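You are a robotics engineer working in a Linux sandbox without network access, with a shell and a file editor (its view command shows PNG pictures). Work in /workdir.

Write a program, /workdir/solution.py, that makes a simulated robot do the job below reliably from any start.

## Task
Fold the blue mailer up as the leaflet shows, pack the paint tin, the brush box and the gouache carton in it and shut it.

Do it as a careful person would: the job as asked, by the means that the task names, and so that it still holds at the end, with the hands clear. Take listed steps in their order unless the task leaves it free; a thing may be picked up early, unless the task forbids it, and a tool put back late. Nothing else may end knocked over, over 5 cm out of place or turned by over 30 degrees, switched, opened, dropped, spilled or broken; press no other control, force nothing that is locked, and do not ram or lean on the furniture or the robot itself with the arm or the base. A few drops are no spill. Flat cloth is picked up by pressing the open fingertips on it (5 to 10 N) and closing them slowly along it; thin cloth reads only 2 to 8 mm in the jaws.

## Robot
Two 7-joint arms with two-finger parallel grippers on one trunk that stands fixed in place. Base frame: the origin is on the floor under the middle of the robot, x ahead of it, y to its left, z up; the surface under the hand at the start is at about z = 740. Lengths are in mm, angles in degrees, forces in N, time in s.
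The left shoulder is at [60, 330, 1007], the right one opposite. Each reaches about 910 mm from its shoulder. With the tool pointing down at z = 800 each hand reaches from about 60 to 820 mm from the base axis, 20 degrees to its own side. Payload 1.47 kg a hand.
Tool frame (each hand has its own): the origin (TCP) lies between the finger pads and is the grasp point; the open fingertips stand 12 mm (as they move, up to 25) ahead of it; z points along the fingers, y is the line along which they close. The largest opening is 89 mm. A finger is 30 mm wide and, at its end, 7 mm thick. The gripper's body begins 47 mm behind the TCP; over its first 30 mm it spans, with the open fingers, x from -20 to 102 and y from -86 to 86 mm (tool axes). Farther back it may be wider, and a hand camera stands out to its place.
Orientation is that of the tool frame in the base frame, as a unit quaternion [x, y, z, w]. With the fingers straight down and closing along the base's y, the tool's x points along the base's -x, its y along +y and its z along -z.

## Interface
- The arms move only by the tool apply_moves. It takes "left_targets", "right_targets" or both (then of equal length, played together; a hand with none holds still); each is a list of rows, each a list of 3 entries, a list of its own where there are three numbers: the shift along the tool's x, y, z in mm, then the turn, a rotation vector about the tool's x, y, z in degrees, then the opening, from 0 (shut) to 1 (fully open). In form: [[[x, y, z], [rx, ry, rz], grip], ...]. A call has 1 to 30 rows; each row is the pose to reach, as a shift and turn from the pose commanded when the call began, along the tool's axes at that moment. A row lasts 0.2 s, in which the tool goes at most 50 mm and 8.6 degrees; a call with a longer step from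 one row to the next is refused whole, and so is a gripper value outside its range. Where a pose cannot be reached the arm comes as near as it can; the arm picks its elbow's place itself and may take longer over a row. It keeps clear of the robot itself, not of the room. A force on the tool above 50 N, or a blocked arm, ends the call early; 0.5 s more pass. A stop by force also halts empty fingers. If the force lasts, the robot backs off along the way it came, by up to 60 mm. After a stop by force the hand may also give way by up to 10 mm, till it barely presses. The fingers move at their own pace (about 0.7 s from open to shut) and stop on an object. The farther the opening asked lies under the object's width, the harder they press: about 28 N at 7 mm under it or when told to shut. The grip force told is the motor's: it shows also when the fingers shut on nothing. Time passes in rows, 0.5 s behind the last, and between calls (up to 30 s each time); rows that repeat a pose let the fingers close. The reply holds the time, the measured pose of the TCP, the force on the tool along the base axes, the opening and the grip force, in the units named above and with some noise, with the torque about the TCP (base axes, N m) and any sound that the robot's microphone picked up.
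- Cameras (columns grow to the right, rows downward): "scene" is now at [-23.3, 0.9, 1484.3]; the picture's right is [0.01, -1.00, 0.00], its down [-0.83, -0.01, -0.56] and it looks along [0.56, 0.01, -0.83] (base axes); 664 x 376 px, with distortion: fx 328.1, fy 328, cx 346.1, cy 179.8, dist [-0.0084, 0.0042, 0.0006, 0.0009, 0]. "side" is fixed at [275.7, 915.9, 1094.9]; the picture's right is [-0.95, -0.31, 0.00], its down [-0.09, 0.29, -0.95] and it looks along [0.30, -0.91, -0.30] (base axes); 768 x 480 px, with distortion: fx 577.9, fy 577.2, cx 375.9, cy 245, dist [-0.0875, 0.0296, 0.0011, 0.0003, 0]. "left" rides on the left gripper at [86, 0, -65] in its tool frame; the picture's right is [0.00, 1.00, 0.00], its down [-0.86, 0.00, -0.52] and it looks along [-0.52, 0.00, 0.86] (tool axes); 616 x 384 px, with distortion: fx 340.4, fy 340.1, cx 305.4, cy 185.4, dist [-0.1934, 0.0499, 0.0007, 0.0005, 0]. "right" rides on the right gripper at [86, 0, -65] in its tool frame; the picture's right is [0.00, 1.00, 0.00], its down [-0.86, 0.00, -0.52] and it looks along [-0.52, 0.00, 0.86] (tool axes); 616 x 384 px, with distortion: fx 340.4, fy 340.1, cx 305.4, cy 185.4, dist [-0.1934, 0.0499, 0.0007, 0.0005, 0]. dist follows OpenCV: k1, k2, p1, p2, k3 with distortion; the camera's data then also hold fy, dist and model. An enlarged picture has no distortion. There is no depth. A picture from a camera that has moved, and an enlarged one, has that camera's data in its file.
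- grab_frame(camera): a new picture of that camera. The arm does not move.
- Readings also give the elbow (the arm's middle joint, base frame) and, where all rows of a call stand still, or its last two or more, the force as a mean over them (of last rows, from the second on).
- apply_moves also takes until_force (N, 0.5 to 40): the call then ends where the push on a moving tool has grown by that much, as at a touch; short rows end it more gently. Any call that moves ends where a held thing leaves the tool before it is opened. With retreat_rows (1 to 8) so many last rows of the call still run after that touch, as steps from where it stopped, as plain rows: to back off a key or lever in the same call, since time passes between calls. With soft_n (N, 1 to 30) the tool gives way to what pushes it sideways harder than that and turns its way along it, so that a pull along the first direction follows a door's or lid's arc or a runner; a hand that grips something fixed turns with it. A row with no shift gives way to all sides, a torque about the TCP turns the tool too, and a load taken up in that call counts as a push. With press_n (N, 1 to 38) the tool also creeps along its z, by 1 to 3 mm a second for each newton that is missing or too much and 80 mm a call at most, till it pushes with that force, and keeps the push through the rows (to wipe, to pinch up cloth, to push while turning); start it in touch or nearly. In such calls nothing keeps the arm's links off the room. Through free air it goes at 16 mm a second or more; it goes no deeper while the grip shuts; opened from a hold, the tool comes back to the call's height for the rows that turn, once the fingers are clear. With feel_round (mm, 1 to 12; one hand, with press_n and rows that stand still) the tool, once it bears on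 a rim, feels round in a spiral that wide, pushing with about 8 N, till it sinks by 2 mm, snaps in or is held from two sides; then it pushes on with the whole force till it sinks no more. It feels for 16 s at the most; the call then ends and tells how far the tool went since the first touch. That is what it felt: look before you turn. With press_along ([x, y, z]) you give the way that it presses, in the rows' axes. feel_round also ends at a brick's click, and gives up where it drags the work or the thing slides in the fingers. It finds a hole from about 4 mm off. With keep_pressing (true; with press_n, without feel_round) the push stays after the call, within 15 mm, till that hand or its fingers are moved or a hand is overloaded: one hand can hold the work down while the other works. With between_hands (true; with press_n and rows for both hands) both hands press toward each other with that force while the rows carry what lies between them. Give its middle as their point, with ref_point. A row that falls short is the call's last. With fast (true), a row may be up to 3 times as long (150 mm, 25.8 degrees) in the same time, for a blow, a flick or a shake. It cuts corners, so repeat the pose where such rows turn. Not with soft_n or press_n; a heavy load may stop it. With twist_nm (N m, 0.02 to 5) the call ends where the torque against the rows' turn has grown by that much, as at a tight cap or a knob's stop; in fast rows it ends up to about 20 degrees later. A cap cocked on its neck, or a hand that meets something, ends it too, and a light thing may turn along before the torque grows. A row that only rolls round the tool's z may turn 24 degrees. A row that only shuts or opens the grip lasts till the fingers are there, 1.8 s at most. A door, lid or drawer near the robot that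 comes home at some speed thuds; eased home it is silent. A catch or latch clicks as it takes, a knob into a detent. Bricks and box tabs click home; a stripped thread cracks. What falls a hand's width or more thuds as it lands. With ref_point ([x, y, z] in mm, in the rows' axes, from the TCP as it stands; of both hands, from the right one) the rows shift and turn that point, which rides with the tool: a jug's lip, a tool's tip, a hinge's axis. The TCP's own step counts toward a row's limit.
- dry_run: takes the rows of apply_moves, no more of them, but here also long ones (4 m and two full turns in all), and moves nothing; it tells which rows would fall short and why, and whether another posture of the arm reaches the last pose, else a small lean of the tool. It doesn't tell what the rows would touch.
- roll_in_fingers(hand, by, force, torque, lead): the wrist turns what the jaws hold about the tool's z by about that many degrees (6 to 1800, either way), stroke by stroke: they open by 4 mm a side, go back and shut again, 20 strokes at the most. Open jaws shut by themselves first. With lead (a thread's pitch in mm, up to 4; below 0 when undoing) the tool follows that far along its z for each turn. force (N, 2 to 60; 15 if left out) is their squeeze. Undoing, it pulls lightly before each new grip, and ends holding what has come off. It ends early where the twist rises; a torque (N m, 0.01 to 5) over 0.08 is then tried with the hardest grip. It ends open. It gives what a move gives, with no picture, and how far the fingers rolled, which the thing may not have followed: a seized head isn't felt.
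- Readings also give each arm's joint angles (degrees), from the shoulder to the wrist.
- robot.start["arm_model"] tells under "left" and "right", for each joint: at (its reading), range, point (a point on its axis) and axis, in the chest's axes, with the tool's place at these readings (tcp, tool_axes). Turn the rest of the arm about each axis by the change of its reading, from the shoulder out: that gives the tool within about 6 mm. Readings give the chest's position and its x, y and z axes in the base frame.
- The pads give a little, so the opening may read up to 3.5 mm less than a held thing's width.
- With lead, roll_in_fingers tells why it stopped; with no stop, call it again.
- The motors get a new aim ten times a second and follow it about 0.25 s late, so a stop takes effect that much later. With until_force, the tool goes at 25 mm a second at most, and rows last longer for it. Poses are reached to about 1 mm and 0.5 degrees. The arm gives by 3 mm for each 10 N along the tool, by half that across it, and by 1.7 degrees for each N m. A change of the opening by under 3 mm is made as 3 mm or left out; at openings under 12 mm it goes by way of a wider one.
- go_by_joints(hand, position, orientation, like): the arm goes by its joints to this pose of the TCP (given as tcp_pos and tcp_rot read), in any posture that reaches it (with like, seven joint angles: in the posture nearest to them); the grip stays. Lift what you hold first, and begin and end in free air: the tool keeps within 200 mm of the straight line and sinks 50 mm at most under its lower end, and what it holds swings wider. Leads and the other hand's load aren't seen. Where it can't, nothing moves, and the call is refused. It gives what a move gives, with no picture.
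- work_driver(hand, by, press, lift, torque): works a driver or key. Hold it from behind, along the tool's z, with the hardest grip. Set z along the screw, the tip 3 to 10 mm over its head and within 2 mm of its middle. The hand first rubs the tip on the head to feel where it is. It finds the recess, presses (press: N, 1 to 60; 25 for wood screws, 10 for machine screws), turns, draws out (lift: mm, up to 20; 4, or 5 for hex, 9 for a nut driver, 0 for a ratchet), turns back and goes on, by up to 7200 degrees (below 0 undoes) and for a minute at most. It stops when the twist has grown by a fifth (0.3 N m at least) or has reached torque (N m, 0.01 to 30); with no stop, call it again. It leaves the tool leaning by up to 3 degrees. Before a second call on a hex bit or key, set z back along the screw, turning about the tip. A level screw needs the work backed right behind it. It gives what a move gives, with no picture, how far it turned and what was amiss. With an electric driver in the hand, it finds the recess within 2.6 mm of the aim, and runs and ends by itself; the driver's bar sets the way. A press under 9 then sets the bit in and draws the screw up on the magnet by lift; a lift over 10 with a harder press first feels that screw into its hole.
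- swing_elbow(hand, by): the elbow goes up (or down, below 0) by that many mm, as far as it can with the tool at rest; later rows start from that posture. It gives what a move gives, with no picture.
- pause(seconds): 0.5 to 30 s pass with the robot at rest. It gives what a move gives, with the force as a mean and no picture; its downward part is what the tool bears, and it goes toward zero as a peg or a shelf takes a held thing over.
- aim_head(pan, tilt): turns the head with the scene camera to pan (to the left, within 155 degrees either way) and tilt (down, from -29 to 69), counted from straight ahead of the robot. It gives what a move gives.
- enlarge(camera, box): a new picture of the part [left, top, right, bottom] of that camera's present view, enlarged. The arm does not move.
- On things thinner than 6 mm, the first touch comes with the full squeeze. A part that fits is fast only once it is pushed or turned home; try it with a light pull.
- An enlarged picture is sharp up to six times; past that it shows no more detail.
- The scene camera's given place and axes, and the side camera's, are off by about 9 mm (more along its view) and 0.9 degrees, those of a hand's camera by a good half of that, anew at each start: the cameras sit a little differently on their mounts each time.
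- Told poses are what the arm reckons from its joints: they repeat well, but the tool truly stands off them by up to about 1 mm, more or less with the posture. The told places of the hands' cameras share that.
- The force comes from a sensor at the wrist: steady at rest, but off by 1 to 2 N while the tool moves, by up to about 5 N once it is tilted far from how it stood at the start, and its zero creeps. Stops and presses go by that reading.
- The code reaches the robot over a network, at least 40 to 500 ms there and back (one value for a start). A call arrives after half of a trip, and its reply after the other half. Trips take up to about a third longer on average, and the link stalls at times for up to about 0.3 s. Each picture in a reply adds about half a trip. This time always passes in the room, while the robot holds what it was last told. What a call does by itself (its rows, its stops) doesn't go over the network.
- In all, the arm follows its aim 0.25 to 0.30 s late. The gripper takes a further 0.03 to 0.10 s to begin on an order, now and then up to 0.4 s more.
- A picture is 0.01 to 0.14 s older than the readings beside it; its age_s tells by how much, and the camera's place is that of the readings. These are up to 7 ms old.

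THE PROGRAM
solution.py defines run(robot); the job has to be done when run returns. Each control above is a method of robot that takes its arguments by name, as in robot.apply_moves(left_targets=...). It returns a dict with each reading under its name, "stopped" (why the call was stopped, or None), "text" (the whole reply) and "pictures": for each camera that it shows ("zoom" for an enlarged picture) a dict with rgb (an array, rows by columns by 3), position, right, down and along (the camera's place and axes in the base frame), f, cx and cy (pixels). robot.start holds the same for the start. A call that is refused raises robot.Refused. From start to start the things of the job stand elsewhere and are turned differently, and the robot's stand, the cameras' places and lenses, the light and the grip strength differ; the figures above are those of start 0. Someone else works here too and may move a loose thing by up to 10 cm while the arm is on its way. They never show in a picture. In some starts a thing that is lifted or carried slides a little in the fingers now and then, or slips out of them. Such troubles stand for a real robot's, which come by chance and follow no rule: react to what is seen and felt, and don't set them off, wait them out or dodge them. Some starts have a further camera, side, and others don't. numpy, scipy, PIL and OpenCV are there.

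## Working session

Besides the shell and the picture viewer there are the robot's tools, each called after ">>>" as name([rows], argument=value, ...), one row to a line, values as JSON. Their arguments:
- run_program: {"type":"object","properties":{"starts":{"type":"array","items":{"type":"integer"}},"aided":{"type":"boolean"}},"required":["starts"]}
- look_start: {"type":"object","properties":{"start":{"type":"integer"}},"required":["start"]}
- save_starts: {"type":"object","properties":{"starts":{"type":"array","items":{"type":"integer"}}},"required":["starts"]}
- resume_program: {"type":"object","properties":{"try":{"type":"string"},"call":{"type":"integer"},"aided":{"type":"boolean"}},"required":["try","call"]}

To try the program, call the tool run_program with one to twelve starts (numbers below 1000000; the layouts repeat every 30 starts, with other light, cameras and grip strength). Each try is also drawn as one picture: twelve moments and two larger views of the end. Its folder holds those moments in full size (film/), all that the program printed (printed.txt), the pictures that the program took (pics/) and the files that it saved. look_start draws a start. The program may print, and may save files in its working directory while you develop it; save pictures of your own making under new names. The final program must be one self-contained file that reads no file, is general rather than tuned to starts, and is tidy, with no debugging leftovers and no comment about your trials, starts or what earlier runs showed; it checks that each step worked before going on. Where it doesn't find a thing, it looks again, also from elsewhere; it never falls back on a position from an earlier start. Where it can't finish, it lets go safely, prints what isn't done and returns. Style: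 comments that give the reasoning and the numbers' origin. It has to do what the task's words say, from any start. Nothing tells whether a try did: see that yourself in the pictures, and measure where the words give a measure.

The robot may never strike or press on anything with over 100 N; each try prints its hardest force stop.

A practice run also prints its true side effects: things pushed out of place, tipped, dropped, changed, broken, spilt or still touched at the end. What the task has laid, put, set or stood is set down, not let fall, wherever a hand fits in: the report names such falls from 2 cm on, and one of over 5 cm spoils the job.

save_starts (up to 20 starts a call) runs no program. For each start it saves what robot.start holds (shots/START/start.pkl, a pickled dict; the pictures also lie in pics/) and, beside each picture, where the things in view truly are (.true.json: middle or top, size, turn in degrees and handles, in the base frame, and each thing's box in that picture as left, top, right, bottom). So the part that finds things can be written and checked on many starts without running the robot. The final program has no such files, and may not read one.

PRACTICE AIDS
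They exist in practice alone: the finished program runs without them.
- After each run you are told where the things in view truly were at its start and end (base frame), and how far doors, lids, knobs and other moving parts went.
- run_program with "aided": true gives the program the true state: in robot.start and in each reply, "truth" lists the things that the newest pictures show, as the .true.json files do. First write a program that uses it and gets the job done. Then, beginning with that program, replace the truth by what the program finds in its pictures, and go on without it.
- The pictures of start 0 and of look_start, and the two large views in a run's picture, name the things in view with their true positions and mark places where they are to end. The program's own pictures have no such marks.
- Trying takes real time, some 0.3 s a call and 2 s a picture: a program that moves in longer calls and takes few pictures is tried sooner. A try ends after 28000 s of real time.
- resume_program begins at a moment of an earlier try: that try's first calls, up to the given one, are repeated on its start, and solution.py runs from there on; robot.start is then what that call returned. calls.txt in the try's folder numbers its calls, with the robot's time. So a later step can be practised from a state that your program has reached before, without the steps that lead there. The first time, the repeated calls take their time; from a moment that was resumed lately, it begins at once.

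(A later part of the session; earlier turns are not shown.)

```bash
cd /workdir; cat src/3_sight*
```

```text
# ------------------------------------------------------------------------------------- sight

def tint(rgb, colour):
    """How much of a colour there is: as an amount that mixes linearly at edges, and as a share.

    rgb is relative to the table's colour, which takes out the light and the camera's cast.  The
    share does not depend on shade; it is about 1 on the thing and about 0 elsewhere.
    """
    r, g, b = cv2.split(rgb)
    level = (r + g + b) / 3 + 0.03
    if colour == "white":
        # Paper is a sixth brighter than the table and lacks its green.
        amount = np.minimum(np.minimum(r, g), b)
        return amount, amount + np.clip(4 * ((r + b) / 2 - g) / level, 0, 0.25)
    amount, none, full = {"blue": (b - r, 0.1, 0.55), "red": (r - g, 0.25, 0.8),
                          "green": (g - (r + b) / 2, 0.04, 0.22)}[colour]
    return amount, np.clip((amount / level - none) / (full - none), 0, 1)


def sample(image, pixels, outside=0):
    pixels = pixels.astype(np.float32)
    return cv2.remap(image, pixels[..., 0], pixels[..., 1], cv2.INTER_LINEAR,
                     borderMode=cv2.BORDER_CONSTANT, borderValue=outside)


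def table_grid(x, y, cell, z=TABLE):
    """A level grid of points over these ranges; rows run along x."""
    xs, ys = np.meshgrid(np.arange(*x, cell), np.arange(*y, cell), indexing="ij")
    return np.dstack([xs, ys, np.full(xs.shape, z)])


class View:
    """A picture with its camera, and with what the robot itself hides in it marked."""

    def __init__(self, camera, picture, mount, robot_balls):
        self.camera = camera
        self.raw = picture["rgb"].astype(np.float32)
        self.told = (np.array(picture["position"], float),
                     np.column_stack([picture["right"], picture["down"], picture["along"]]))
        self.focal = vec(picture["f"], picture.get("fy", picture["f"]))
        self.centre = vec(picture["cx"], picture["cy"])
        self.lens = np.array(picture.get("dist", np.zeros(5)), float)
        self.remount(mount)
        rows, columns = self.raw.shape[:2]
        pixels = np.dstack(np.meshgrid(np.arange(1.5, columns, 4), np.arange(1.5, rows, 4)))
        flat = cv2.undistortPoints(((pixels - self.centre) / self.focal).reshape(-1, 1, 2), np.eye(3), self.lens)
        rays = at_height(flat[:, 0], 1).reshape(*pixels.shape[:2], 3) @ self.axes.T
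        self.rays = rays / np.linalg.norm(rays, axis=2)[..., None]       # those of every fourth pixel
        self.open = np.pad(np.ones((rows - 6, columns - 6), np.float32), 3)       # 0 where unseen
        offsets = robot_balls[:, :3] - self.position
        tangent = (offsets ** 2).sum(axis=1) - (robot_balls[:, 3] + 3) ** 2
        apart = tangent > 25 ** 2                     # leaves out the camera's own bracket
        self.ignore((self.rays @ offsets[apart].T > np.sqrt(tangent[apart])).any(axis=2))
        self.balance(vec(1, 1, 1))

    def ignore(self, rays):
        """Mark the parts of the picture that these rays pass as unseen."""
        self.open = self.open * cv2.resize(1 - rays.astype(np.float32), self.open.shape[::-1])

    def on_table(self):
        """Where the rays meet the plane of the table."""
        return self.position + self.rays * (TABLE - self.position[2]) / np.minimum(self.rays[..., 2:], -0.1)

    def remount(self, mount):
        """Correct the told camera by a shift and a turn along its own axes."""
        position, axes = self.told
        self.position = position + axes @ mount[:3]
        self.axes = axes @ Rotation.from_rotvec(np.radians(mount[3:])).as_matrix()

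    def balance(self, table_colour):
        self.rgb = cv2.GaussianBlur(self.raw, (0, 0), 0.7) / table_colour.astype(np.float32)
        self.tints = {}

    def table_colour(self):
        """The commonest hue on the table top is the table's own."""
        pixels = self.project(table_grid((400, 850), (-450, 550), 6))
        smooth = cv2.GaussianBlur(self.raw, (0, 0), 1.5)
        colours = sample(smooth, pixels)[sample(self.open, pixels) > 0.99] + 1
        r, g, b = np.log(colours).T
        hue = np.column_stack([(b - r) / 3, g - (r + b) / 2])
        # Whatever the cast, the blue card and the goods are far more colourful than the table.
        pale = (np.abs(hue[:, 0] + 0.05) < 0.13) & (np.abs(hue[:, 1] - 0.05) < 0.08)
        middle = np.median(hue[pale], axis=0)
        for reach in (0.06, 0.04, 0.03):
            near = np.linalg.norm(hue - middle, axis=1) < reach
            middle = hue[near].mean(axis=0)
        return np.median(colours[near], axis=0)

    def tint(self, colour):
        if colour not in self.tints:
            self.tints[colour] = tint(self.rgb, colour)
        return self.tints[colour]

    def depth(self, points):
        return np.maximum((points - self.position) @ self.axes[:, 2], 20)

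    def project(self, points):
        xy = ((points - self.position) @ self.axes[:, :2]) / self.depth(points)[..., None]
        xy = np.clip(xy, -2.5, 2.5)
        x, y = xy[..., 0], xy[..., 1]
        k1, k2, p1, p2, k3 = self.lens
        r2 = x * x + y * y
        radial = 1 + r2 * (k1 + r2 * (k2 + r2 * k3))
        bent = np.stack([x * radial + 2 * p1 * x * y + p2 * (r2 + 2 * x * x),
                         y * radial + 2 * p2 * x * y + p1 * (r2 + 2 * y * y)], axis=-1)
        return self.centre + self.focal * bent

    def shown(self, faces):
        """The indices of the faces turned to the camera."""
        found = []
        for i, face in enumerate(faces):
            n = len(face) // 3
            if np.cross(face[n] - face[0], face[2 * n] - face[0]) @ (self.position - face[0]) > 0:
                found.append(i)
        return found

    def silhouette(self, faces):
        mask = np.zeros(self.open.shape, np.uint8)
        for i in self.shown(faces):
            cv2.fillPoly(mask, [np.round(self.project(faces[i]) * 8).astype(np.int32)], 1, shift=3)
        return mask

    def hide(self, faces):
        """Mark what lies behind these faces as unseen."""
        self.open = self.open * (1 - cv2.dilate(self.silhouette(faces), np.ones((7, 7))))
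        return self

    def rim(self, faces):
        """The pieces of the faces' outlines that bound the silhouette and are in plain view.

        Returns the indices of each piece's two ends among all points, and its outward normal.
        """
        firsts = np.cumsum([0] + [len(face) for face in faces])
        pairs = [np.column_stack([index, np.roll(index, -1)]) for index in
                 (np.arange(firsts[i], firsts[i + 1]) for i in self.shown(faces))]
        pairs = np.vstack(pairs + [np.zeros((0, 2), int)])
        ends = self.project(np.vstack(faces))[pairs]
        middle, along = ends.mean(axis=1), ends[:, 1] - ends[:, 0]
        length = np.linalg.norm(along, axis=1)
        normal = along[:, ::-1] * (-1, 1) / np.maximum(length, 1e-6)[:, None]
        if not len(pairs):
            return pairs, normal
        mask = self.silhouette(faces).astype(np.float32)
        probe = middle[:, None] + normal[:, None] * vec(-3, 2, 4, 7)[:, None]
        inside = sample(mask, probe)
        keep = ((length > 1.5) & (inside[:, 0] > 0.5) & (inside[:, 1:].max(axis=1) < 0.5)
                & (sample(self.open, probe).min(axis=1) > 0.99))
        return pairs[keep], normal[keep]

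    def edges(self, colour, pixels, normals, reach):
        """How far along each normal the colour ends, in pixels; NaN where it does not."""
        amount, share = self.tint(colour)
        offsets = np.arange(-reach - 3, reach + 3.1, 0.5)
        line = pixels[:, None] + normals[:, None] * offsets[:, None]
        aside = 1.5 * normals[:, None, ::-1] * (-1, 1)
        amount, share = (sum(sample(image, line + k * aside) for k in (-1, 0, 1)) / 3
                         for image in (amount, share))
        fall = amount[:, 4:-8] - amount[:, 8:-4]
        sound = ((share[:, :-12] - share[:, 12:] > (0.1 if colour == "white" else 0.4))
                 & (sample(self.open, line)[:, 6:-6] > 0.99))
        offsets = offsets[6:-6]
        best = np.argmax(fall * sound * np.exp(-(offsets / reach) ** 2 / 2), axis=1)
        rows = np.arange(len(best))[:, None]
        near = np.clip(best[:, None] + np.arange(-3, 4), 0, len(offsets) - 1)
        weight = np.maximum(fall[rows, near] - fall[rows, best[:, None]] / 2, 0) + 1e-9
        found = (weight * offsets[near]).sum(axis=1) / weight.sum(axis=1)
        return np.where(sound[rows[:, 0], best] & (fall[rows[:, 0], best] > 0.02), found, np.nan)


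Fit = namedtuple("Fit", "body support doubt")

NEAR, FAR, VERY_FAR = (4, 3, 2.5, 2.5), (12, 8, 5, 3, 2.5, 2.5), (25, 20, 12, 8, 5, 3, 2.5, 2.5)
MOUNT_SPREAD = vec(8, 8, 8, 0.8, 0.8, 0.8)      # how far a camera may sit off its told place


def fit(body, views, spread, reaches, mounts=None):
    """Move a body's outline onto the edges of its colour, by robust least squares.

    spread gives the values that may change, each with how far it is likely to be off.  reaches
    are the mm within which edges are sought, round by round.  With mounts, those cameras'
    corrections are fitted too, in place.  The result tells the share of the outline that lies on
    an edge, and how uncertain each value is.
    """
    names, cameras = list(spread), list(mounts or ())
    scale = np.concatenate([[spread[name] for name in names]] + [MOUNT_SPREAD for _ in cameras])
    values = expected = np.concatenate([[body[name] for name in names]] + [mounts[camera] for camera in cameras])

    def pixels(values):
        faces = body.but(dict(zip(names, values))).faces()
        points = np.vstack(faces)
        for view in views:
            if view.camera in cameras:
                view.remount(values[len(names) + 6 * cameras.index(view.camera):][:6])
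        return faces, points, [view.project(points) for view in views]

    for reach in reaches:
        nudged = [pixels(values + 0.01 * row)[2] for row in np.eye(len(values))]
        faces, points, now = pixels(values)
        slopes, misses = [np.zeros((0, len(values)))], [np.zeros(0)]
        for k, view in enumerate(views):
            pairs, normals = view.rim(faces)
            if len(pairs):
                middle = now[k][pairs].mean(axis=1)
                size = view.depth(points[pairs[:, 0]]) / view.focal[0]          # mm per pixel
                found = view.edges(body.colour, middle, normals, max(3, round(reach / np.median(size))))
                moves = [((other[k][pairs].mean(axis=1) - middle) * normals).sum(axis=1) for other in nudged]
                misses.append(found * size)
                slopes.append(np.array(moves).T * size[:, None] / 0.01)
        slopes, misses = np.vstack(slopes), np.concatenate(misses)
        seen = ~np.isnan(misses)
        A, b, step = slopes[seen], misses[seen], np.zeros(len(values))
        for _ in range(4):
            # Neighbouring pieces share their errors, so each counts as good to 2 mm only.
            weight = (1 + ((b - A @ step) / (reach / 3)) ** 2) ** -2 / 2 ** 2
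            normal = A.T @ (A * weight[:, None]) + np.diag(scale ** -2.0)
            step = np.linalg.solve(normal, A.T @ (weight * b) + (expected - values) / scale ** 2)
        values = values + step
    pixels(values)
    for i, camera in enumerate(cameras):
        mounts[camera] = values[len(names) + 6 * i:][:6]
    support = (np.abs(b - A @ step) < 1.8).sum() / max(len(misses), 20)
    doubt = dict(zip(names, np.sqrt(np.diag(np.linalg.inv(normal)))))
    return Fit(body.but(dict(zip(names, values))), support, doubt)


def search(body, view, x, y, turns, allowed=None):
    """The place within these ranges, at one of these yaws, where the body's colour matches best.

    Picture and silhouette are both laid flat on the table, where a shift of the body is nearly a
    shift of its silhouette.  Returns the body there, and its contrast with the band round it.
    """
    small = isinstance(body, Good)
    cell, half = (2, 100) if small else (4, 480)
    z = body["z"] + body.height / 2 if small else TABLE
    pixels = view.project(table_grid((x[0] - half, x[1] + half), (y[0] - half, y[1] + half), cell, z))
    known = sample(view.open, pixels)
    share = sample(view.tint(body.colour)[1], pixels) * known
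    stencil = view.project(table_grid((body["x"] - half, body["x"] + half),
                                      (body["y"] - half, body["y"] + half), cell, z))
    best = (-1, body)
    for yaw in turns:
        inner = sample(view.silhouette(body.but(dict(yaw=yaw)).faces()).astype(np.float32), stencil)
        band = cv2.dilate(inner, np.ones((9, 9))) - inner
        means = []
        for mask in (inner, band):
            count = cv2.matchTemplate(known, mask, cv2.TM_CCORR)
            means.append(cv2.matchTemplate(share, mask, cv2.TM_CCORR) / np.maximum(count, 1))
            means.append(count / max(mask.sum(), 1))
        # What is mostly hidden must not win on the strength of a small part.
        score = (means[0] - means[2]) * np.minimum(1, 1.5 * np.minimum(means[1], means[3]))
        centres = table_grid((x[0], x[1] + 2 * cell), (y[0], y[1] + 2 * cell), cell)
        if allowed:
            score = score * allowed(centres[:score.shape[0], :score.shape[1]])
        i, j = np.unravel_index(np.argmax(score), score.shape)
        if score[i, j] > best[0]:
            best = (score[i, j], body.but(dict(x=centres[i, j, 0], y=centres[i, j, 1], yaw=float(yaw))))
    return best[1], best[0]


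def cover(body, view):
    """The area within a body's silhouette that has its colour, less the area that has not (mm2)."""
    inside = view.silhouette(body.faces()) > 0
    size = view.depth(body.place.origin) / view.focal[0]
    return ((2 * view.tint(body.colour)[1][inside] - 1) * view.open[inside]).sum() * size ** 2


def scan(start, view, spread):
    """Try each of the spread's values over a wide range, for what covers most of the colour."""
    body, steps = start, np.linspace(-3, 3, 19)
    for name in list(spread) * 2:
        tries = [body.but({name: start[name] + spread[name] * step}) for step in steps]
        body = tries[np.argmax([cover(other, view) for other in tries] - 40 * steps ** 2)]
    return body


class Room:
    """The table top from the head camera: where it ends, and what else stands on it."""

    CELL, X, Y = 5, (100, 1300), (-800, 1000)

    def __init__(self, views, box):
        self.grid = table_grid(self.X, self.Y, self.CELL)
        shown, bare, blue, card = np.zeros((4, *self.grid.shape[:2]), bool)
        for view in views:               # the arms hide other parts in each
            pixels = view.project(self.grid)
            r, g, b = cv2.split(np.log(sample(cv2.GaussianBlur(view.rgb, (0, 0), 1.2), pixels) + 0.01))
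            seen = sample(view.open, pixels) > 0.99
            shown |= seen
            # Shadows shift the table's hue between blue and red, but leave its green.
            bare |= seen & (np.abs(b - r) < 0.25) & (np.abs(g - (r + b) / 2 - 0.01) < 0.037)
            blue |= seen & (sample(view.tint("blue")[1], pixels) > 0.3)
            card |= sample(view.silhouette(box.faces()).astype(np.float32), pixels) > 0
        bare = cv2.morphologyEx(bare.astype(np.uint8), cv2.MORPH_OPEN, np.ones((5, 5)))
        card = cv2.dilate(card.astype(np.uint8), np.ones((5, 5)))
        # The leaflet has pictures of the mailer, which must not be taken for its parts.
        blue = cv2.morphologyEx(blue * (1 - (bare | card)), cv2.MORPH_OPEN, np.ones((2, 2)))
        self.blue = cv2.dilate(blue, np.ones((5, 5)))
        _, labels, sizes, _ = cv2.connectedComponentsWithStats(bare | card)
        top = bare * (labels == 1 + np.argmax(sizes[1:, cv2.CC_STAT_AREA]))
        table = cv2.fillConvexPoly(np.zeros_like(top), cv2.convexHull(cv2.findNonZero(top)), 1)
        # A table leg can pass for its top, so the near edge is the line that most columns agree on.
        columns = np.flatnonzero(top.sum(axis=0) > 40)
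        slope, row = theilslopes(np.argmax((top | card)[:, columns], axis=0), columns, method="joint")[:2]
        table[np.arange(table.shape[0])[:, None] < row + slope * np.arange(table.shape[1])] = 0
        self.inside = self.CELL * (cv2.distanceTransform(table, cv2.DIST_L2, 5)
                                   - cv2.distanceTransform(1 - table, cv2.DIST_L2, 5))
        # Shadows on the wall can pass for table, so the nearer estimates of its right end count.
        self.right_end = self.Y[0] + self.CELL * np.percentile(np.argmax(table[65:130], axis=1), 75)
        taken = shown & (self.inside > 20) & (bare == 0) & (card == 0)
        self.taken = cv2.morphologyEx(taken.astype(np.uint8), cv2.MORPH_OPEN, np.ones((7, 7)))
        self.free = self.CELL * (cv2.distanceTransform(1 - self.taken, cv2.DIST_L2, 5)
                                 - cv2.distanceTransform(self.taken, cv2.DIST_L2, 5))
        # One picture tells no heights: what hides the table's far edge is taken to be tall.
        count, labels = cv2.connectedComponents(self.taken)
        far = (self.inside < 30) & (self.grid[..., 0] > 800)
        tall = np.isin(labels, [label for label in range(1, count) if (far & (labels == label)).sum() > 40])
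        self.low = (self.inside > 0) & (cv2.dilate(tall.astype(np.uint8), np.ones((9, 9))) == 0)
        points = self.grid[::8, ::8]
        self.balls = np.vstack([at_height(points[cells[::8, ::8] > 0] + UP * w, 30)
                                for cells, top in ((self.taken, 60), (tall, 420)) for w in range(0, top + 1, 60)])

    def lookup(self, image, points):
        cells = np.round((points[..., :2] - (self.X[0], self.Y[0])) / self.CELL).astype(int)
        cells = np.clip(cells, 0, np.array(image.shape) - 1)
        return image[cells[..., 0], cells[..., 1]]


def viewpoint(target, azimuth, lean, distance):
    """The hand that shows its camera a target, from that side and leaning away by so much.

    The camera sits at (86, 0, -65) in the tool and looks 31 degrees inward.  The fingers fill the
    foot of its picture, so the target is put 12 degrees above the middle.
    """
    out = vec(cos(azimuth), sin(azimuth), 0)
    camera = target + distance * (out * sin(19 + lean) + UP * cos(19 + lean))
    return BASE.pose(BASE.local(camera), -out * sin(lean) - UP * cos(lean), out, None, (86, 0, -65))


class Eyes:
    """Takes pictures, with each camera's mounting error and colour cast taken out."""

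    def __init__(self, rig):
        self.rig = rig
        self.mounts = {camera: np.zeros(6) for camera in ("scene", "left", "right")}
        self.colours = {}
        self.head = None                  # the head camera's whole view, to aim enlargements by

    def view(self, camera, picture):
        view = View(camera, picture, self.mounts[camera],
                    np.vstack([self.rig.balls(side) for side in HAND]))
        if camera not in self.colours:
            self.colours[camera] = view.table_colour()
        view.balance(self.colours[camera])
        return view

    def grab(self, camera):
        view = self.view(camera, self.rig.call("grab_frame", camera=camera)["pictures"][camera])
        if camera == "scene":
            self.head = view
        return view

    def close_up(self, points, margin=45):
        """The head camera's view of these points, enlarged."""
        self.head.remount(self.mounts["scene"])
        pixels = self.head.project(points)
        size = vec(*self.head.raw.shape[1::-1])
        low, high = pixels.min(axis=0), pixels.max(axis=0)
        margin *= self.head.focal[0] / self.head.depth(points).mean()
        half = size * np.clip(((high - low + 2 * margin) / size).max(), 0.2, 0.99) / 2
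        middle = np.clip((low + high) / 2, half, size - half)
        box = [int(c) for c in (*(middle - half), *(middle + half))]
        return self.view("scene", self.rig.call("enlarge", camera="scene", box=box)["pictures"]["zoom"])
```

```bash
cd /workdir; cat src/4_job*
```

```text
# --------------------------------------------------------------------- keeping track of the work

PLACE_SPREAD = dict(x=15, y=15, yaw=6)
MAILER_SPREAD = {**PLACE_SPREAD, **{name: 4 for name in Mailer.CUT if name != "base"}}       # creases creep

# Where the mailer is to lie for a piece of work: the place that suits the arms best, the side of
# the hand that holds it, the points (u, v) that the work comes low over, and a function that
# gives the work's ways at a place, each with the side of its hand.
Station = namedtuple("Station", "wish holder low ways")


class Hold(namedtuple("Hold", "side place facing", defaults=[LEFT])):
    """A hand on the front wall, near its own end of it; facing is its camera's side."""

    def pose(self, angle=90, r=46, gap=None, lift=0):
        """With the wall folded by that angle, and the fingertips r from its crease."""
        out = vec(0, -cos(angle), sin(angle))
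        return self.place.pose(vec(68 * self.side, -HALF_V, MID + lift) + r * out, -out,
                               vec(self.facing, 0, 0), gap)

    def approach(self, angle):
        near = self.pose(angle, 95, 60)
        return [shifted(near, 40 * UP), near, self.pose(angle, 43, 60)]


class Job:
    """What is known of the mailer and the room, and which hand holds the mailer."""

    def __init__(self, robot):
        self.rig = Rig(robot)
        self.eyes = Eyes(self.rig)
        self.box = self.room = self.held = None
        self.locked = set()              # the sides whose walls are locked
        self.places = {}                 # the place chosen for each station

    @property
    def front_at_rest(self):
        """The head camera sees the front wall edge on, so its angle is better known than seen."""
        return 90 if self.locked else 58

    def expect(self, folds):
        self.box = self.box.but(folds)

    def look(self, folds=None, states=({},)):
        """Fit the mailer to a new picture.  It is in one of these states (sets of folds); the
        folds given, each with its spread, are in doubt and are sought widely."""
        folds, box = folds or {}, self.box
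        for again in (False, True):
            if again:                    # it has been moved: search all round
                wide = self.eyes.grab("scene")
                for reach, turn in ((200, 60), (40, 10)):
                    box, _ = search(box, wide, box["x"] + vec(-reach, reach), box["y"] + vec(-reach, reach),
                                    box["yaw"] + np.linspace(-turn, turn, 13))
            view = self.eyes.close_up(np.vstack([box.but(state).outline() for state in states]))
            view.ignore(self.room.lookup(self.room.blue, view.on_table()))
            merit = partial(cover, view=view)
            guess = max((scan(box.but(state), view, folds) for state in states), key=merit)
            # A far search can latch on to a panel's cut edge, and a near one can fall short.
            found = max((fit(guess, [view], {**MAILER_SPREAD, **folds}, reaches) for reaches in (NEAR, FAR)),
                        key=lambda found: merit(found.body))
            if found.support > 0.7:
                self.box = found.body
                return self.box
        raise Trouble("the mailer does not look as it should")

    def true_up(self, side, looks, spread, reaches):
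        """Use the mailer, a large target of known size, to find how the head's camera and one
        hand's sit on their mounts.  Returns a wide view with that arm out of its parking place.

        A camera's offset shows when its hand turns, and its skew when the hand shifts or leans.
        """
        rig, eyes = self.rig, self.eyes
        views = [eyes.close_up(self.box.outline())]
        for azimuth, lean, aside in looks:
            for distance in (380, 330, 280):
                pose = viewpoint(self.box.place.world((0, 40, 0)) + (0, aside, 0), azimuth, lean, distance)
                if rig.plan(side, [pose]).score > 0:
                    rig.fly(side, pose)
                    rig.pause(0.5)
                    views.append(eyes.grab(HAND[side]))
                    break
        wide = eyes.grab("scene")
        rig.park(side)
        mounts = {view.camera: eyes.mounts[view.camera] for view in views}
        found = fit(self.box, views, spread, reaches, mounts)
        if found.support < 0.75 or max(found.doubt["x"], found.doubt["y"]) > 2:
            raise Trouble("the cameras disagree about the mailer")
        eyes.mounts.update(mounts)
        self.box = found.body
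        return wide

    def confirm(self, place, slack=5):
        """A last look before a contact, since someone may have moved the mailer meanwhile."""
        shift, turn = self.look().place.apart(place)
        if shift > slack or turn > slack / 2:
            raise Trouble(f"the mailer is {shift:.0f} mm and {turn:.0f} degrees off its place")

    def room_at(self, place, shape):
        """How far points (u, v, w) of the mailer keep from other things and from the robot's
        stand, and its base from the table's edge."""
        points = place.world(shape)
        base = place.world([(u, v, 0) for u in (-HALF_U, HALF_U) for v in (-HALF_V, HALF_V)])
        return min(self.room.lookup(self.room.free, points).min(), points[:, 0].min() - 175,
                   self.room.lookup(self.room.inside, base).min() + 15)

    def shape(self):
        return self.box.place.local(self.box.outline())

    def choose_place(self, station):
        """The place nearest to the wished one with room round it and in the arms' joints."""
        wish, holder, low, ways = station
        shape, arms = np.vstack([self.shape(), at_height(low, 0)]), self.rig.arms
        places = [Place(wish.x + dx, wish.y + dy, wish.yaw + turn) for dx in range(-120, 121, 15)
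                  for dy in range(-90, 121, 30) for turn in (-14, -7, 0, 7, 14)]
        costs = [place.apart(wish) @ vec(1, 5) + 15 * max(0, 25 - self.room_at(place, shape)) for place in places]
        best = (np.inf, wish)
        for i in np.argsort(costs)[:25]:
            if costs[i] < best[0]:
                hold = Hold(holder, places[i])
                holding = arms[holder].plan(hold.approach(68) + [hold.pose()])
                if holding.postures is None:
                    continue
                balls = arms[holder].balls(holding.postures[-1], 0)
                scores = [holding.score] + [arms[side].plan(way, None if side == holder else balls).score
                                            for side, way in ways(places[i])]
                best = min(best, (costs[i] + 15 * max(0, 8 - min(scores)), places[i]), key=lambda pair: pair[0])
        return best[1]

    def path(self, goal):
        """Places on the way to a goal, bent aside so that the mailer brushes nothing."""
        here, shape = self.box.place, self.shape()
        start = vec(here.x, here.y, here.yaw)
        change = vec(goal.x - here.x, goal.y - here.y, wrap(goal.yaw - here.yaw))

        def places(bend):
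            return [Place(*(start + change * t + 4 * t * (1 - t) * vec(*bend)))
                    for t in np.linspace(0, 1, 13)]

        def cost(bend):
            tight = [max(0, 20 - self.room_at(place, shape)) for place in places(bend)]
            return np.linalg.norm(bend) + 10 * sum(tight)

        return places(min(itertools.product((0, -30, -60, -90), (0, -40, 40, 80), (0, -15, 15)), key=cost))

    def carrying(self, hold):
        """The way of a hand that slides the mailer to its place, with the front a little raised."""
        angle = min(self.front_at_rest + 20, 90)
        return [hold._replace(place=place).pose(angle, 49) for place in self.path(hold.place)] + [hold.pose()]

    def taking(self, hold):
        """The way of a hand to the front wall, and on with it."""
        here = hold._replace(place=self.box.place)
        return here.approach(min(self.front_at_rest + 13, 90)) + self.carrying(hold)

    def hold(self, station):
        """Have the mailer at a station, held by its upright front wall."""
        if station.wish not in self.places:
            self.places[station.wish] = self.choose_place(station)
        rig, hold = self.rig, Hold(station.holder, self.places[station.wish])
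        if self.held and self.held.side != hold.side:
            # The mailer changes hands where the new one is to hold it, if the old one gets there.
            side, bring = self.held.side, self.held._replace(place=hold.place)
            postures = rig.arms[side].follow(rig.read(side, "joint angles"), self.carrying(bring))
            if postures is not None and rig.arms[side].rate(postures) > 0:
                self.carry(bring)
            self.leave_wall()
        if self.held:
            if self.held != hold:
                self.carry(hold)
            return
        self.look()
        if rig.plan(hold.side, self.taking(hold)).score < 0:       # then the other hand brings it
            self.take_wall(max((Hold(-hold.side, hold.place, facing) for facing in HAND),
                               key=lambda other: rig.plan(other.side, self.taking(other)).score))
            self.leave_wall()
            self.look()
        self.take_wall(hold)

    def settle(self, station):
        """Look at the mailer, and bring it back to its station if it has been moved off it."""
        shift, turn = self.look().place.apart(self.places[station.wish])
        if shift > 20 or turn > 4:
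            self.hold(station)
            self.leave_wall()
            self.look()

    def take_wall(self, hold):
        rig, side, place = self.rig, hold.side, self.box.place
        way = self.taking(hold)
        rig.park(-side)
        rig.fly(side, *way)
        rig.go(side, way[1])
        self.confirm(place)
        rig.go(side, way[2], STAY, step=20)
        rig.grip(side, "the front wall", CARD)
        self.carry(hold)

    def carry(self, hold):
        self.rig.park(-hold.side)
        way = self.carrying(hold)
        self.held = None
        self.rig.go(hold.side, *way, step=25, turn=6)
        self.held = hold
        self.box = self.box.at(hold.place).but({"front": 90})
        self.confirm(hold.place, 12)             # it may have shifted a little in the fingers

    def leave_wall(self):
        """Ease the wall back to where it rests, so that it does not flick the mailer, and let go."""
        hold, self.held = self.held, None
        above, near, on = hold.approach(min(self.front_at_rest + 13, 90))
        self.rig.go(hold.side, on._replace(gap=None), turn=6)
        self.rig.release(hold.side, 60)
        self.rig.go(hold.side, near, above)
        self.expect({"front": self.front_at_rest})
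        self.rig.park(hold.side)

    def let_go(self):
        """After trouble: open the hands, draw them back along their fingers, and park them."""
        rig = self.rig

        def withdraw(side):
            if self.held and self.held.side == side:
                self.leave_wall()
            elif rig.spot(side)[2] < TABLE + 220 and not rig.parked(side):
                pinching = side in rig.holds
                rig.release(side, min(rig.opening(side) + 25, FULL) if pinching else rig.opening(side))
                back = shifted(rig.told[side], -70 * rig.told[side].R[:, 2])
                rig.go(side, back, shifted(back, 40 * UP), step=20)

        holder = self.held.side if self.held else LEFT
        for action, side in itertools.product((withdraw, rig.park), (-holder, holder)):
            try:
                action(side)
            except Trouble as trouble:
                print(f"While letting go: {trouble}")
        self.held = None
```

```bash
cd /workdir; cat src/5_fold*
```

```text
# ------------------------------------------------------------------------------ folding the tray

def survey(job):
    """Find the flat mailer, and what else is on the table."""
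    rig, eyes = job.rig, job.eyes
    wide = [eyes.grab("scene")]                  # each picture shows what an arm hides in another
    rig.call("aim_head", pan=3, tilt=54)
    for side in (RIGHT, LEFT):
        rig.park(side)
    wide.append(eyes.grab("scene"))
    box, contrast = search(Mailer(500, 150, -90), wide[-1], (250, 750), (-200, 550), range(-180, 180, 10))
    if contrast < 0.4:
        raise Trouble("the mailer is not to be seen")
    job.box = fit(box, wide[-1:], PLACE_SPREAD, VERY_FAR).body
    job.room = Room(wide, job.box)
    rig.things = lambda: [job.box.balls(), job.room.balls]
    wide.append(job.true_up(LEFT, ((95, 15, 60), (10, 0, 0), (-85, -5, -60)), dict(x=30, y=30, yaw=5), VERY_FAR))
    for view in wide:
        view.remount(eyes.mounts["scene"])
    job.room = Room(wide, job.box)
    rig.arms[RIGHT].bound = min(rig.arms[RIGHT].bound, job.room.right_end + 45)


def bearing(place, u, toward, lean, facing, w):
    """Shut fingers on the base.  They lean out of the other hand's way, and bear on the long edge
    of the lower fingertip."""
    out = vec(sin(toward), cos(toward), 0)
    return place.pose((u, 35, w), -out * sin(lean) + DOWN * cos(lean), facing * np.cross(UP, out), 0,
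                      (0, PAD * facing, TIP))


def pushing(place, u, facing, v, w, lean=0):
    """Shut fingers that push toward the back; the point is the tip of the leading one."""
    return place.pose((u, v, w), vec(0, sin(lean), -cos(lean)), vec(facing, 0, 0), 0, (0, -PAD * facing, TIP))


def front_arc(push, table=0, radius=57):
    """It stays under the front wall's edge; at its end the hand leans, to clear the wall's top."""
    return [push(-HALF_V - np.interp(a, (20, 50), (radius, 57)) * cos(a) - MID * sin(a),
                 table + np.interp(a, (40, 70), (61, 58)) * sin(a), np.interp(a, (50, 90), (0, 25)))
            for a in range(0, 106, 5)]


def front_way(push):
    return ([push(-142, 85), push(-142, 25), push(-138, 0)] + front_arc(push)[7::7]
            + [push(-110, 62, 25), push(-135, 62, 20), push(-140, 105, 15)])


def share_front(job):
    """Which hand is to fold the front wall, and how both hands are to stand.

    Returns the score, that hand's side, the two hands' pose functions, and the balls that the
    folding arm sweeps.
    """
    rig, place, best = job.rig, job.box.place, (-99,)
    for side, u, facing in itertools.product(HAND, (45, -45), (1, -1)):
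        push = partial(pushing, place, u, facing)
        fold = rig.plan(side, front_way(push))
        footing = job.room.lookup(job.room.inside, place.world((u, -145, 0)))      # it starts on the table
        if min(fold.score, footing) > best[0]:
            swept = np.vstack([rig.arms[side].balls(q, 0) for q in fold.postures[2:-1]])
            for toward, lean, camera in ((-90 * side, 8, -side), (-90 * side, 25, -side), (-45 * side, 25, -side),
                                         (0, 15, 1), (0, 15, -1)):
                bear = partial(bearing, place, u, toward, lean, camera)
                score = min(rig.plan(-side, [bear(70), bear(3)], swept).score, fold.score, footing) - lean / 15
                if score > best[0]:
                    best = (score, side, push, bear, swept)
    return best


def push_back(job):
    """Push the flat mailer away from the robot, with one hand against each side flap."""
    rig, place = job.rig, job.box.place
    for by in range(70, 0, -10):
        goal = Place(*place.world((0, by, 0))[:2], place.yaw)
        if goal.x < 570 and job.room_at(goal, job.shape()) > 10:
            break
    else:
        return
    ways = {}
    for side in HAND:
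        corners = ((-77, 70), (-77, 20), (-77, 1), (by - HALF_V, 1), (by - 77, 10), (by - 77, 70))
        ways[side] = max(([pushing(place, 205 * side, facing, *corner) for corner in corners] for facing in (1, -1)),
                         key=lambda way: rig.plan(side, way).score)
        rig.fly(side, *ways[side])
    rig.move({side: way[1:2] for side, way in ways.items()})
    job.confirm(place)
    rig.move({side: [way[2], STAY, way[3], STAY, *way[4:]] for side, way in ways.items()}, step=10)
    job.box = job.box.at(goal)
    for side in HAND:
        rig.park(side)
    job.look()


def fold_front(job):
    """One hand bears on the base.  The other pushes its shut fingertips against the front wall's
    edge, lifts that by friction, and sweeps the wall over."""
    rig = job.rig
    if job.look({"front": 20})["front"] > 42:
        return
    rig.move({side: [jaws(0)] for side in HAND})
    share = share_front(job)
    if share[0] < 3:                             # too near a shoulder, or the table's edge
        push_back(job)
        share = share_front(job)
    if share[0] < -10:
        raise Trouble("the mailer lies out of reach")
    _, folder, push, bear, swept = share
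    holder, place = -folder, job.box.place

    way = front_way(push)
    rig.fly(folder, *way)
    rig.go(folder, way[1])
    rig.fly(holder, bear(70), bear(3), other=swept)
    rig.go(holder, bear(25))
    job.confirm(place)
    rig.move({holder: [bear(10), STAY, STAY], folder: [push(-138, 7)]})
    unloaded = {side: rig.read(side, "force") for side in HAND}
    rig.touch(holder, bear(-12))
    rig.touch(folder, push(-138, -15))
    table = place.local(rig.spot(folder))[2]
    # Friction is 0.45, and the edge takes 3.5 N to lift: so it is pushed with 14 N.  The holder
    # pulls against half of that, and the table takes the rest.
    holding = {holder: unloaded[holder] + place.R @ (0, 7, 28)}
    rig.exert(holding)
    rig.go(folder, push(-136, table - 1), push(-125, table - 1), STAY, STAY, step=2.5)
    rig.exert({**holding, folder: unloaded[folder] + place.R @ (0, -14, 2)})
    told = rig.told[folder]
    arc = front_arc(push, table, -HALF_V - place.local(told.p)[1] - PAD)
    rig.go(folder, *arc[1:9], step=2.5)
    rig.go(folder, *arc[9:], *wait(3), step=6)
    rig.go(folder, *way[-3:-1], step=20)
    rig.go(holder, bear(30), bear(70))
    job.expect({"front": job.front_at_rest})
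    rig.park(holder)
    rig.go(folder, way[-1])
    rig.park(folder)
    if job.look({"front": 20})["front"] < 42:
        raise Trouble(f"the front wall stands at {job.box['front']:.0f} degrees only")


def lid_axes(slope):
    """Along the lid away from its crease, and out of its inner face."""
    return vec(0, cos(slope), sin(slope)), vec(0, -sin(slope), cos(slope))


def on_lid(s, slope, back=90):
    """The point of the lid's middle line that is s from its crease."""
    return vec(0, HALF_V + WALL * cos(back), MID + WALL * sin(back)) + s * lid_axes(slope)[0]


def on_wing(place, side, at, slope, fold, r, slant, facing, gap=None):
    """Fingers astride a wing, their tips r out from its crease abreast of a point of the lid.

    The hand slants toward the lid's far edge, and its camera faces that edge or (-1) the near one.
    """
    along, inward = lid_axes(slope)
    out = vec(side * cos(fold), 0, 0) + inward * sin(fold)
    return place.pose(at + (side * WING_U, 0, 0) + r * out, -out * cos(slant) - along * sin(slant),
                      facing * along, gap)


def drawn_back(pose, by):
    return shifted(pose, -by * pose.R[:, 2])


def steering(place, back, slope=None, fold=None, gap=None):
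    """The left hand on the lid's wing.  The lid soon stands up, and stays above the back wall.

    The grip is near the lid's crease: twice as far out, the torque would prise the jaws open.
    """
    slope = np.interp(back, (0, 40, 110, 158), (0, 85, 90, 105)) if slope is None else slope
    fold = np.interp(back, (15, 45), (40, 0)) if fold is None else fold
    return on_wing(place, LEFT, on_lid(42, slope, back), slope, fold, 19, 15, 1, gap)


BACK_STATION = Station(Place(450, 245, -66), RIGHT, [(-240, 130), (-240, 260)], lambda place: [
    (LEFT, [shifted(steering(place, 0), place.R @ (-90, 0, 80)), *(steering(place, a) for a in (0, 40, 110, 158))])])


def fold_back(job):
    """The back wall has no free edge, so it is steered by the lid's left wing.

    To stay upright it has to be folded to 158 degrees.
    """
    rig = job.rig
    job.hold(BACK_STATION)
    flat, half, upright = ({"back": back, "lid": lid, "left back ear": ears, "right back ear": ears}
                           for back, lid, ears in ((0, 0, 0), (42, 28, 0), (86, -10, -20)))
    hold, box = job.held, job.look({"back": 10, "lid": 10, "left wing": 15}, (flat, half, upright))
    if box["back"] > 78:
        return
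    place = box.place
    pinch = partial(steering, place)

    def scoop(gap, by=(0, 0, 0)):
        # The lower finger's pad stays where the wing is to come to lie, 40 degrees up.
        return shifted(pinch(0, gap=gap), place.R @ (by + max(gap / 2 - MID, 0) * vec(sin(40), 0, cos(40))))

    rising = [pinch(back) for back in np.linspace(min(box["back"] + 5, 110), 110, 22)]
    over = [pinch(back) for back in np.linspace(116, 158, 8)]
    if box["back"] < 20:
        # The holder lifts the whole sheet, and lays its wing down on the lower finger.
        rig.fly(LEFT, scoop(40, (-90, 0, 80)), scoop(40), *rising[::3], over[-1])
        rig.move({RIGHT: [hold.pose(job.front_at_rest + 3, lift=60)], LEFT: [scoop(40, (-90, 0, -2))]})
        rig.go(LEFT, scoop(40, (-25, 0, -2)), step=15)
        rig.move({RIGHT: [hold.pose(95, 45)], LEFT: [scoop(40)]}, step=10)
        rig.go(LEFT, scoop(27), scoop(18), STAY, scoop(0)._replace(gap=None))
    else:
        start = pinch(box["back"], box.slope, box["left wing"], 45)
        rig.fly(LEFT, drawn_back(start, 90), start, *rising[::3], over[-1])
        rig.move({RIGHT: [hold.pose(95, 45)], LEFT: [drawn_back(start, 60), start, STAY]}, step=20)
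    rig.grip(LEFT, "the lid's wing", CARD)
    job.expect({"back": 60, "lid": 0})
    rig.go(LEFT, *rising, STAY, turn=6)
    rig.go(RIGHT, hold.pose(57, 45))                # out of the way of the lid
    rig.go(LEFT, *over, STAY, STAY, turn=6)
    # The arm gives under the crease's force: make up for it, but stay under 28 N.
    crease = over[-1].R.T @ (place.world(on_lid(0, 0, 158) + (-WING_U, 0, 0)) - over[-1].p)
    for _ in range(2):
        rig.pause(4)
        short = place.local(rig.spot(LEFT, crease))[2] - on_lid(0, 0, 158)[2]
        more = min(short, 0.8 * (28 - rig.read(LEFT, "force")[2]))
        if more > 1:
            rig.go(LEFT, shifted(rig.told[LEFT], more * DOWN), STAY, step=4)
    rig.pause(4)
    # On the way back the wing is bent the other way, which takes out the set that it got.
    rig.go(LEFT, pinch(135, 100, 0), pinch(120, 95, 0), pinch(105, 85, 0), pinch(90, 76, -25), *wait(1.2),
           pinch(90, 78, 0), STAY)
    rig.go(RIGHT, hold.pose())
    rig.release(LEFT, 50)
    rig.go(LEFT, drawn_back(rig.told[LEFT], 110))
    if job.look({"back": 5, "lid": 6, "left wing": 8}, (half, upright))["back"] < 78:
        raise Trouble(f"the back wall stands at {job.box['back']:.0f} degrees only")


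def leaning(place, side, u, v, w, lean, gap=0):
    """A hand that leans outward, with its jaws across a side wall and its camera to the front.

    The point, with u counted toward that side, is the tip of the inner finger's back.
    """
    return place.pose((side * u, v, w), vec(-side * sin(lean), 0, -cos(lean)), vec(0, -1, 0), gap,
                      (0, side * (gap / 2 + PAD), tip_ahead(gap)))


def ear_way(place, side, wall):
    """In behind an ear, round its upright crease to 125 degrees, and out again."""
    end, behind = (1, -54) if wall == "back" else (-1, -26)      # folding the back wall bent its ears back
    return [leaning(place, side, EAR_U + out, end * (HALF_V + MID - inward), w, 46) for out, inward, w in (
        (100, behind, 90), (100, behind, 50), (70, behind, 17), (36, behind, 17),
        (40, -10, 17), (35, 17, 17), (19, 33, 17), (1, 40, 17), (-15, 44, 17), (-32, 44, 17),
        (20, 40, 17), (100, 40, 60))]


def side_way(place, side):
    """Under a side flap, up with it, and over with its inner wall: three lists of poses."""
    def finger(u, w, lean=50, gap=0):
        return leaning(place, side, u, -15, w, lean, gap)

    under = [finger(275, 90), finger(275, 60), finger(270, 12), finger(232, 12)]
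    up = [finger(HALF_U + 128 * cos(a) + MID * sin(a), MID + 128 * sin(a)) for a in range(10, 91, 10)]
    # On the way over, the hand rights itself and opens, so that it comes down astride the wall.
    over = [finger(100 - 48 * sin(a), 75 + 48 * cos(a), 50 * (1 - a / 90), min(a, 75)) for a in range(0, 91, 15)]
    return under, up, over + [finger(55, 55, 0, 75), finger(55, 32, 0, 75)]


def pressing(place, side, w, lean=20, gap=None):
    """Astride a side wall.  Leaning back by 20 degrees, the hand has the edge of its palm on the
    wall's top when the fingertips are at w = 14."""
    return place.pose((99 * side, -35, w), vec(0, -sin(lean), -cos(lean)), vec(0, -1, 0), gap)


def side_station(side, wish):
    return Station(wish, -side, [(358 * side, -60), (358 * side, 30), (260 * side, 140)], lambda place: [
        (side, sum(side_way(place, side), [])[::3] + [pressing(place, side, 10)]),
        *((side, ear_way(place, side, wall)[::3]) for wall in ("back", "front"))])


SIDE_STATIONS = {LEFT: side_station(LEFT, Place(430, 230, -112)), RIGHT: side_station(RIGHT, Place(475, 300, -112))}


def fold_ears(job, side):
    """Folded to 135 degrees, an ear stays at about 80."""
    rig = job.rig
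    job.hold(SIDE_STATIONS[side])
    ears = {wall: f"{HAND[side]} {wall} ear" for wall in ("back", "front")}
    rig.go(side, jaws(0))
    for wall, ear in ears.items():
        way = ear_way(job.box.place, side, wall)
        rig.fly(side, *way)
        rig.go(side, *way[1:4], STAY)
        rig.go(side, *way[4:-2], step=10)
        rig.pause(6)
        rig.go(side, *way[-2:])
        job.expect({ear: 80})
    rig.park(side)
    box = job.look({ear: 35 for ear in ears.values()})
    if min(box[ear] for ear in ears.values()) < 55:
        raise Trouble("an ear still stands out")


def roll_side(job, side):
    """Raise the outer wall and roll the inner one down over the ears; the hand ends astride both."""
    rig = job.rig
    level, place = job.held.pose(), job.box.place
    under, up, over = side_way(place, side)
    rig.go(side, jaws(0))
    rig.fly(side, *under, *up[::4], *over[::2], pressing(place, side, 10))
    # The holder rolls the tray by 5 degrees about its far side, to let the finger under the flap.
    roll, pivot = turned(place.R[:, 1], -5 * side), place.world((-side * HALF_U, 0, 0))
    rig.move({side: under[1:3], -side: [Pose(pivot + roll @ (level.p - pivot), roll @ level.R, None)]})
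    rig.go(side, under[3], step=20)
    rig.go(-side, level)
    rig.go(side, *up, STAY, step=15)
    rig.go(side, *over[:-2], STAY, step=12)
    rig.go(side, over[-2], STAY, over[-1], STAY, step=8)


def recapture_side(job, side):
    """Right a wall that has sprung open again with the outer finger, and then bring the inner
    finger down on its inner wall."""
    place, angle = job.box.place, job.box[f"{HAND[side]} outer wall"]

    def righting(a, r=52, lean=50):
        gap = min(75, 50 / cos(lean) - PAD)
        return leaning(place, side, HALF_U + r * cos(a) + MID * sin(a) - (gap + PAD) * cos(lean), -15,
                       MID + r * sin(a) + (gap + PAD) * sin(lean), lean, gap)

    way = ([righting(angle - 12, 150)] + [righting(a) for a in np.linspace(angle - 15, 87, 6)]
           + [righting(87, lean=lean) for lean in (40, 30, 20, 10, 0)] + side_way(place, side)[2][-1:])
    job.rig.go(side, jaws(way[0].gap))
    job.rig.fly(side, *way[::2], pressing(place, side, 10))
    job.rig.go(side, *way[:-1], STAY, way[-1], STAY, step=8)


def lock_side(job, side):
    """Fold a side wall double and push its tabs home in the base's slots."""
    rig = job.rig
    job.hold(SIDE_STATIONS[side])
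    panels = [f"{HAND[side]} {name}" for name in ("outer wall", "wall top", "inner wall")]
    flat, raised, curled, upright = (dict(zip(panels, folds))
                                     for folds in ((0, 0, 0), (50, 0, 0), (51, 45, 67), (90, 87, 93)))
    box = job.look({name: 8 for name in panels}, (flat, raised, curled, upright))
    press, clicks = partial(pressing, box.place, side), rig.clicks
    if box[panels[0]] > 80:                      # then its tabs have caught already, if only just
        clicks -= 2
        rig.go(side, jaws(30))
        rig.fly(side, press(120, 0), press(14))
        rig.go(side, press(25, 0), step=20)
    else:
        (recapture_side if box[panels[2]] > 35 else roll_side)(job, side)
    rig.go(side, jaws(30), STAY, jaws(18), STAY)
    for squeeze in (8, 6, 9):
        # Squeezed to its 9.5 mm, the double wall has its tabs over the slots.  They go in under
        # 18 N on its top, and the fingers' friction takes up about as much again.
        rig.go(side, press(18), STAY, step=6, turn=5)
        rig.go(side, jaws(3), *wait(1), jaws(squeeze), *wait(0.6))
        for w in range(12, -24, -4):
            rig.go(side, press(w), STAY, step=2)
            if rig.clicks >= clicks + 2 or rig.read(side, "force")[2] > 38:
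                break
        rig.go(side, press(15), STAY, step=5)
        rig.go(side, jaws(16))
        if rig.clicks >= clicks + 2:
            rig.press(side, 32)                  # the click comes 10 degrees before the top is level
            break
    rig.go(side, jaws(27), press(25, 0), turn=5)
    rig.go(side, *(shifted(press(25, 0), box.place.R @ by) for by in ((0, 0, 60), (50 * side, -20, 110))))
    rig.park(side)
    job.expect({f"{HAND[side]} front ear": 90, f"{HAND[side]} back ear": 90, "back": 88})
    if job.look({name: 5 for name in panels}, (curled, upright))[panels[0]] < 80 or rig.clicks < clicks + 2:
        raise Trouble("the tabs did not click home")
    job.locked.add(side)
```

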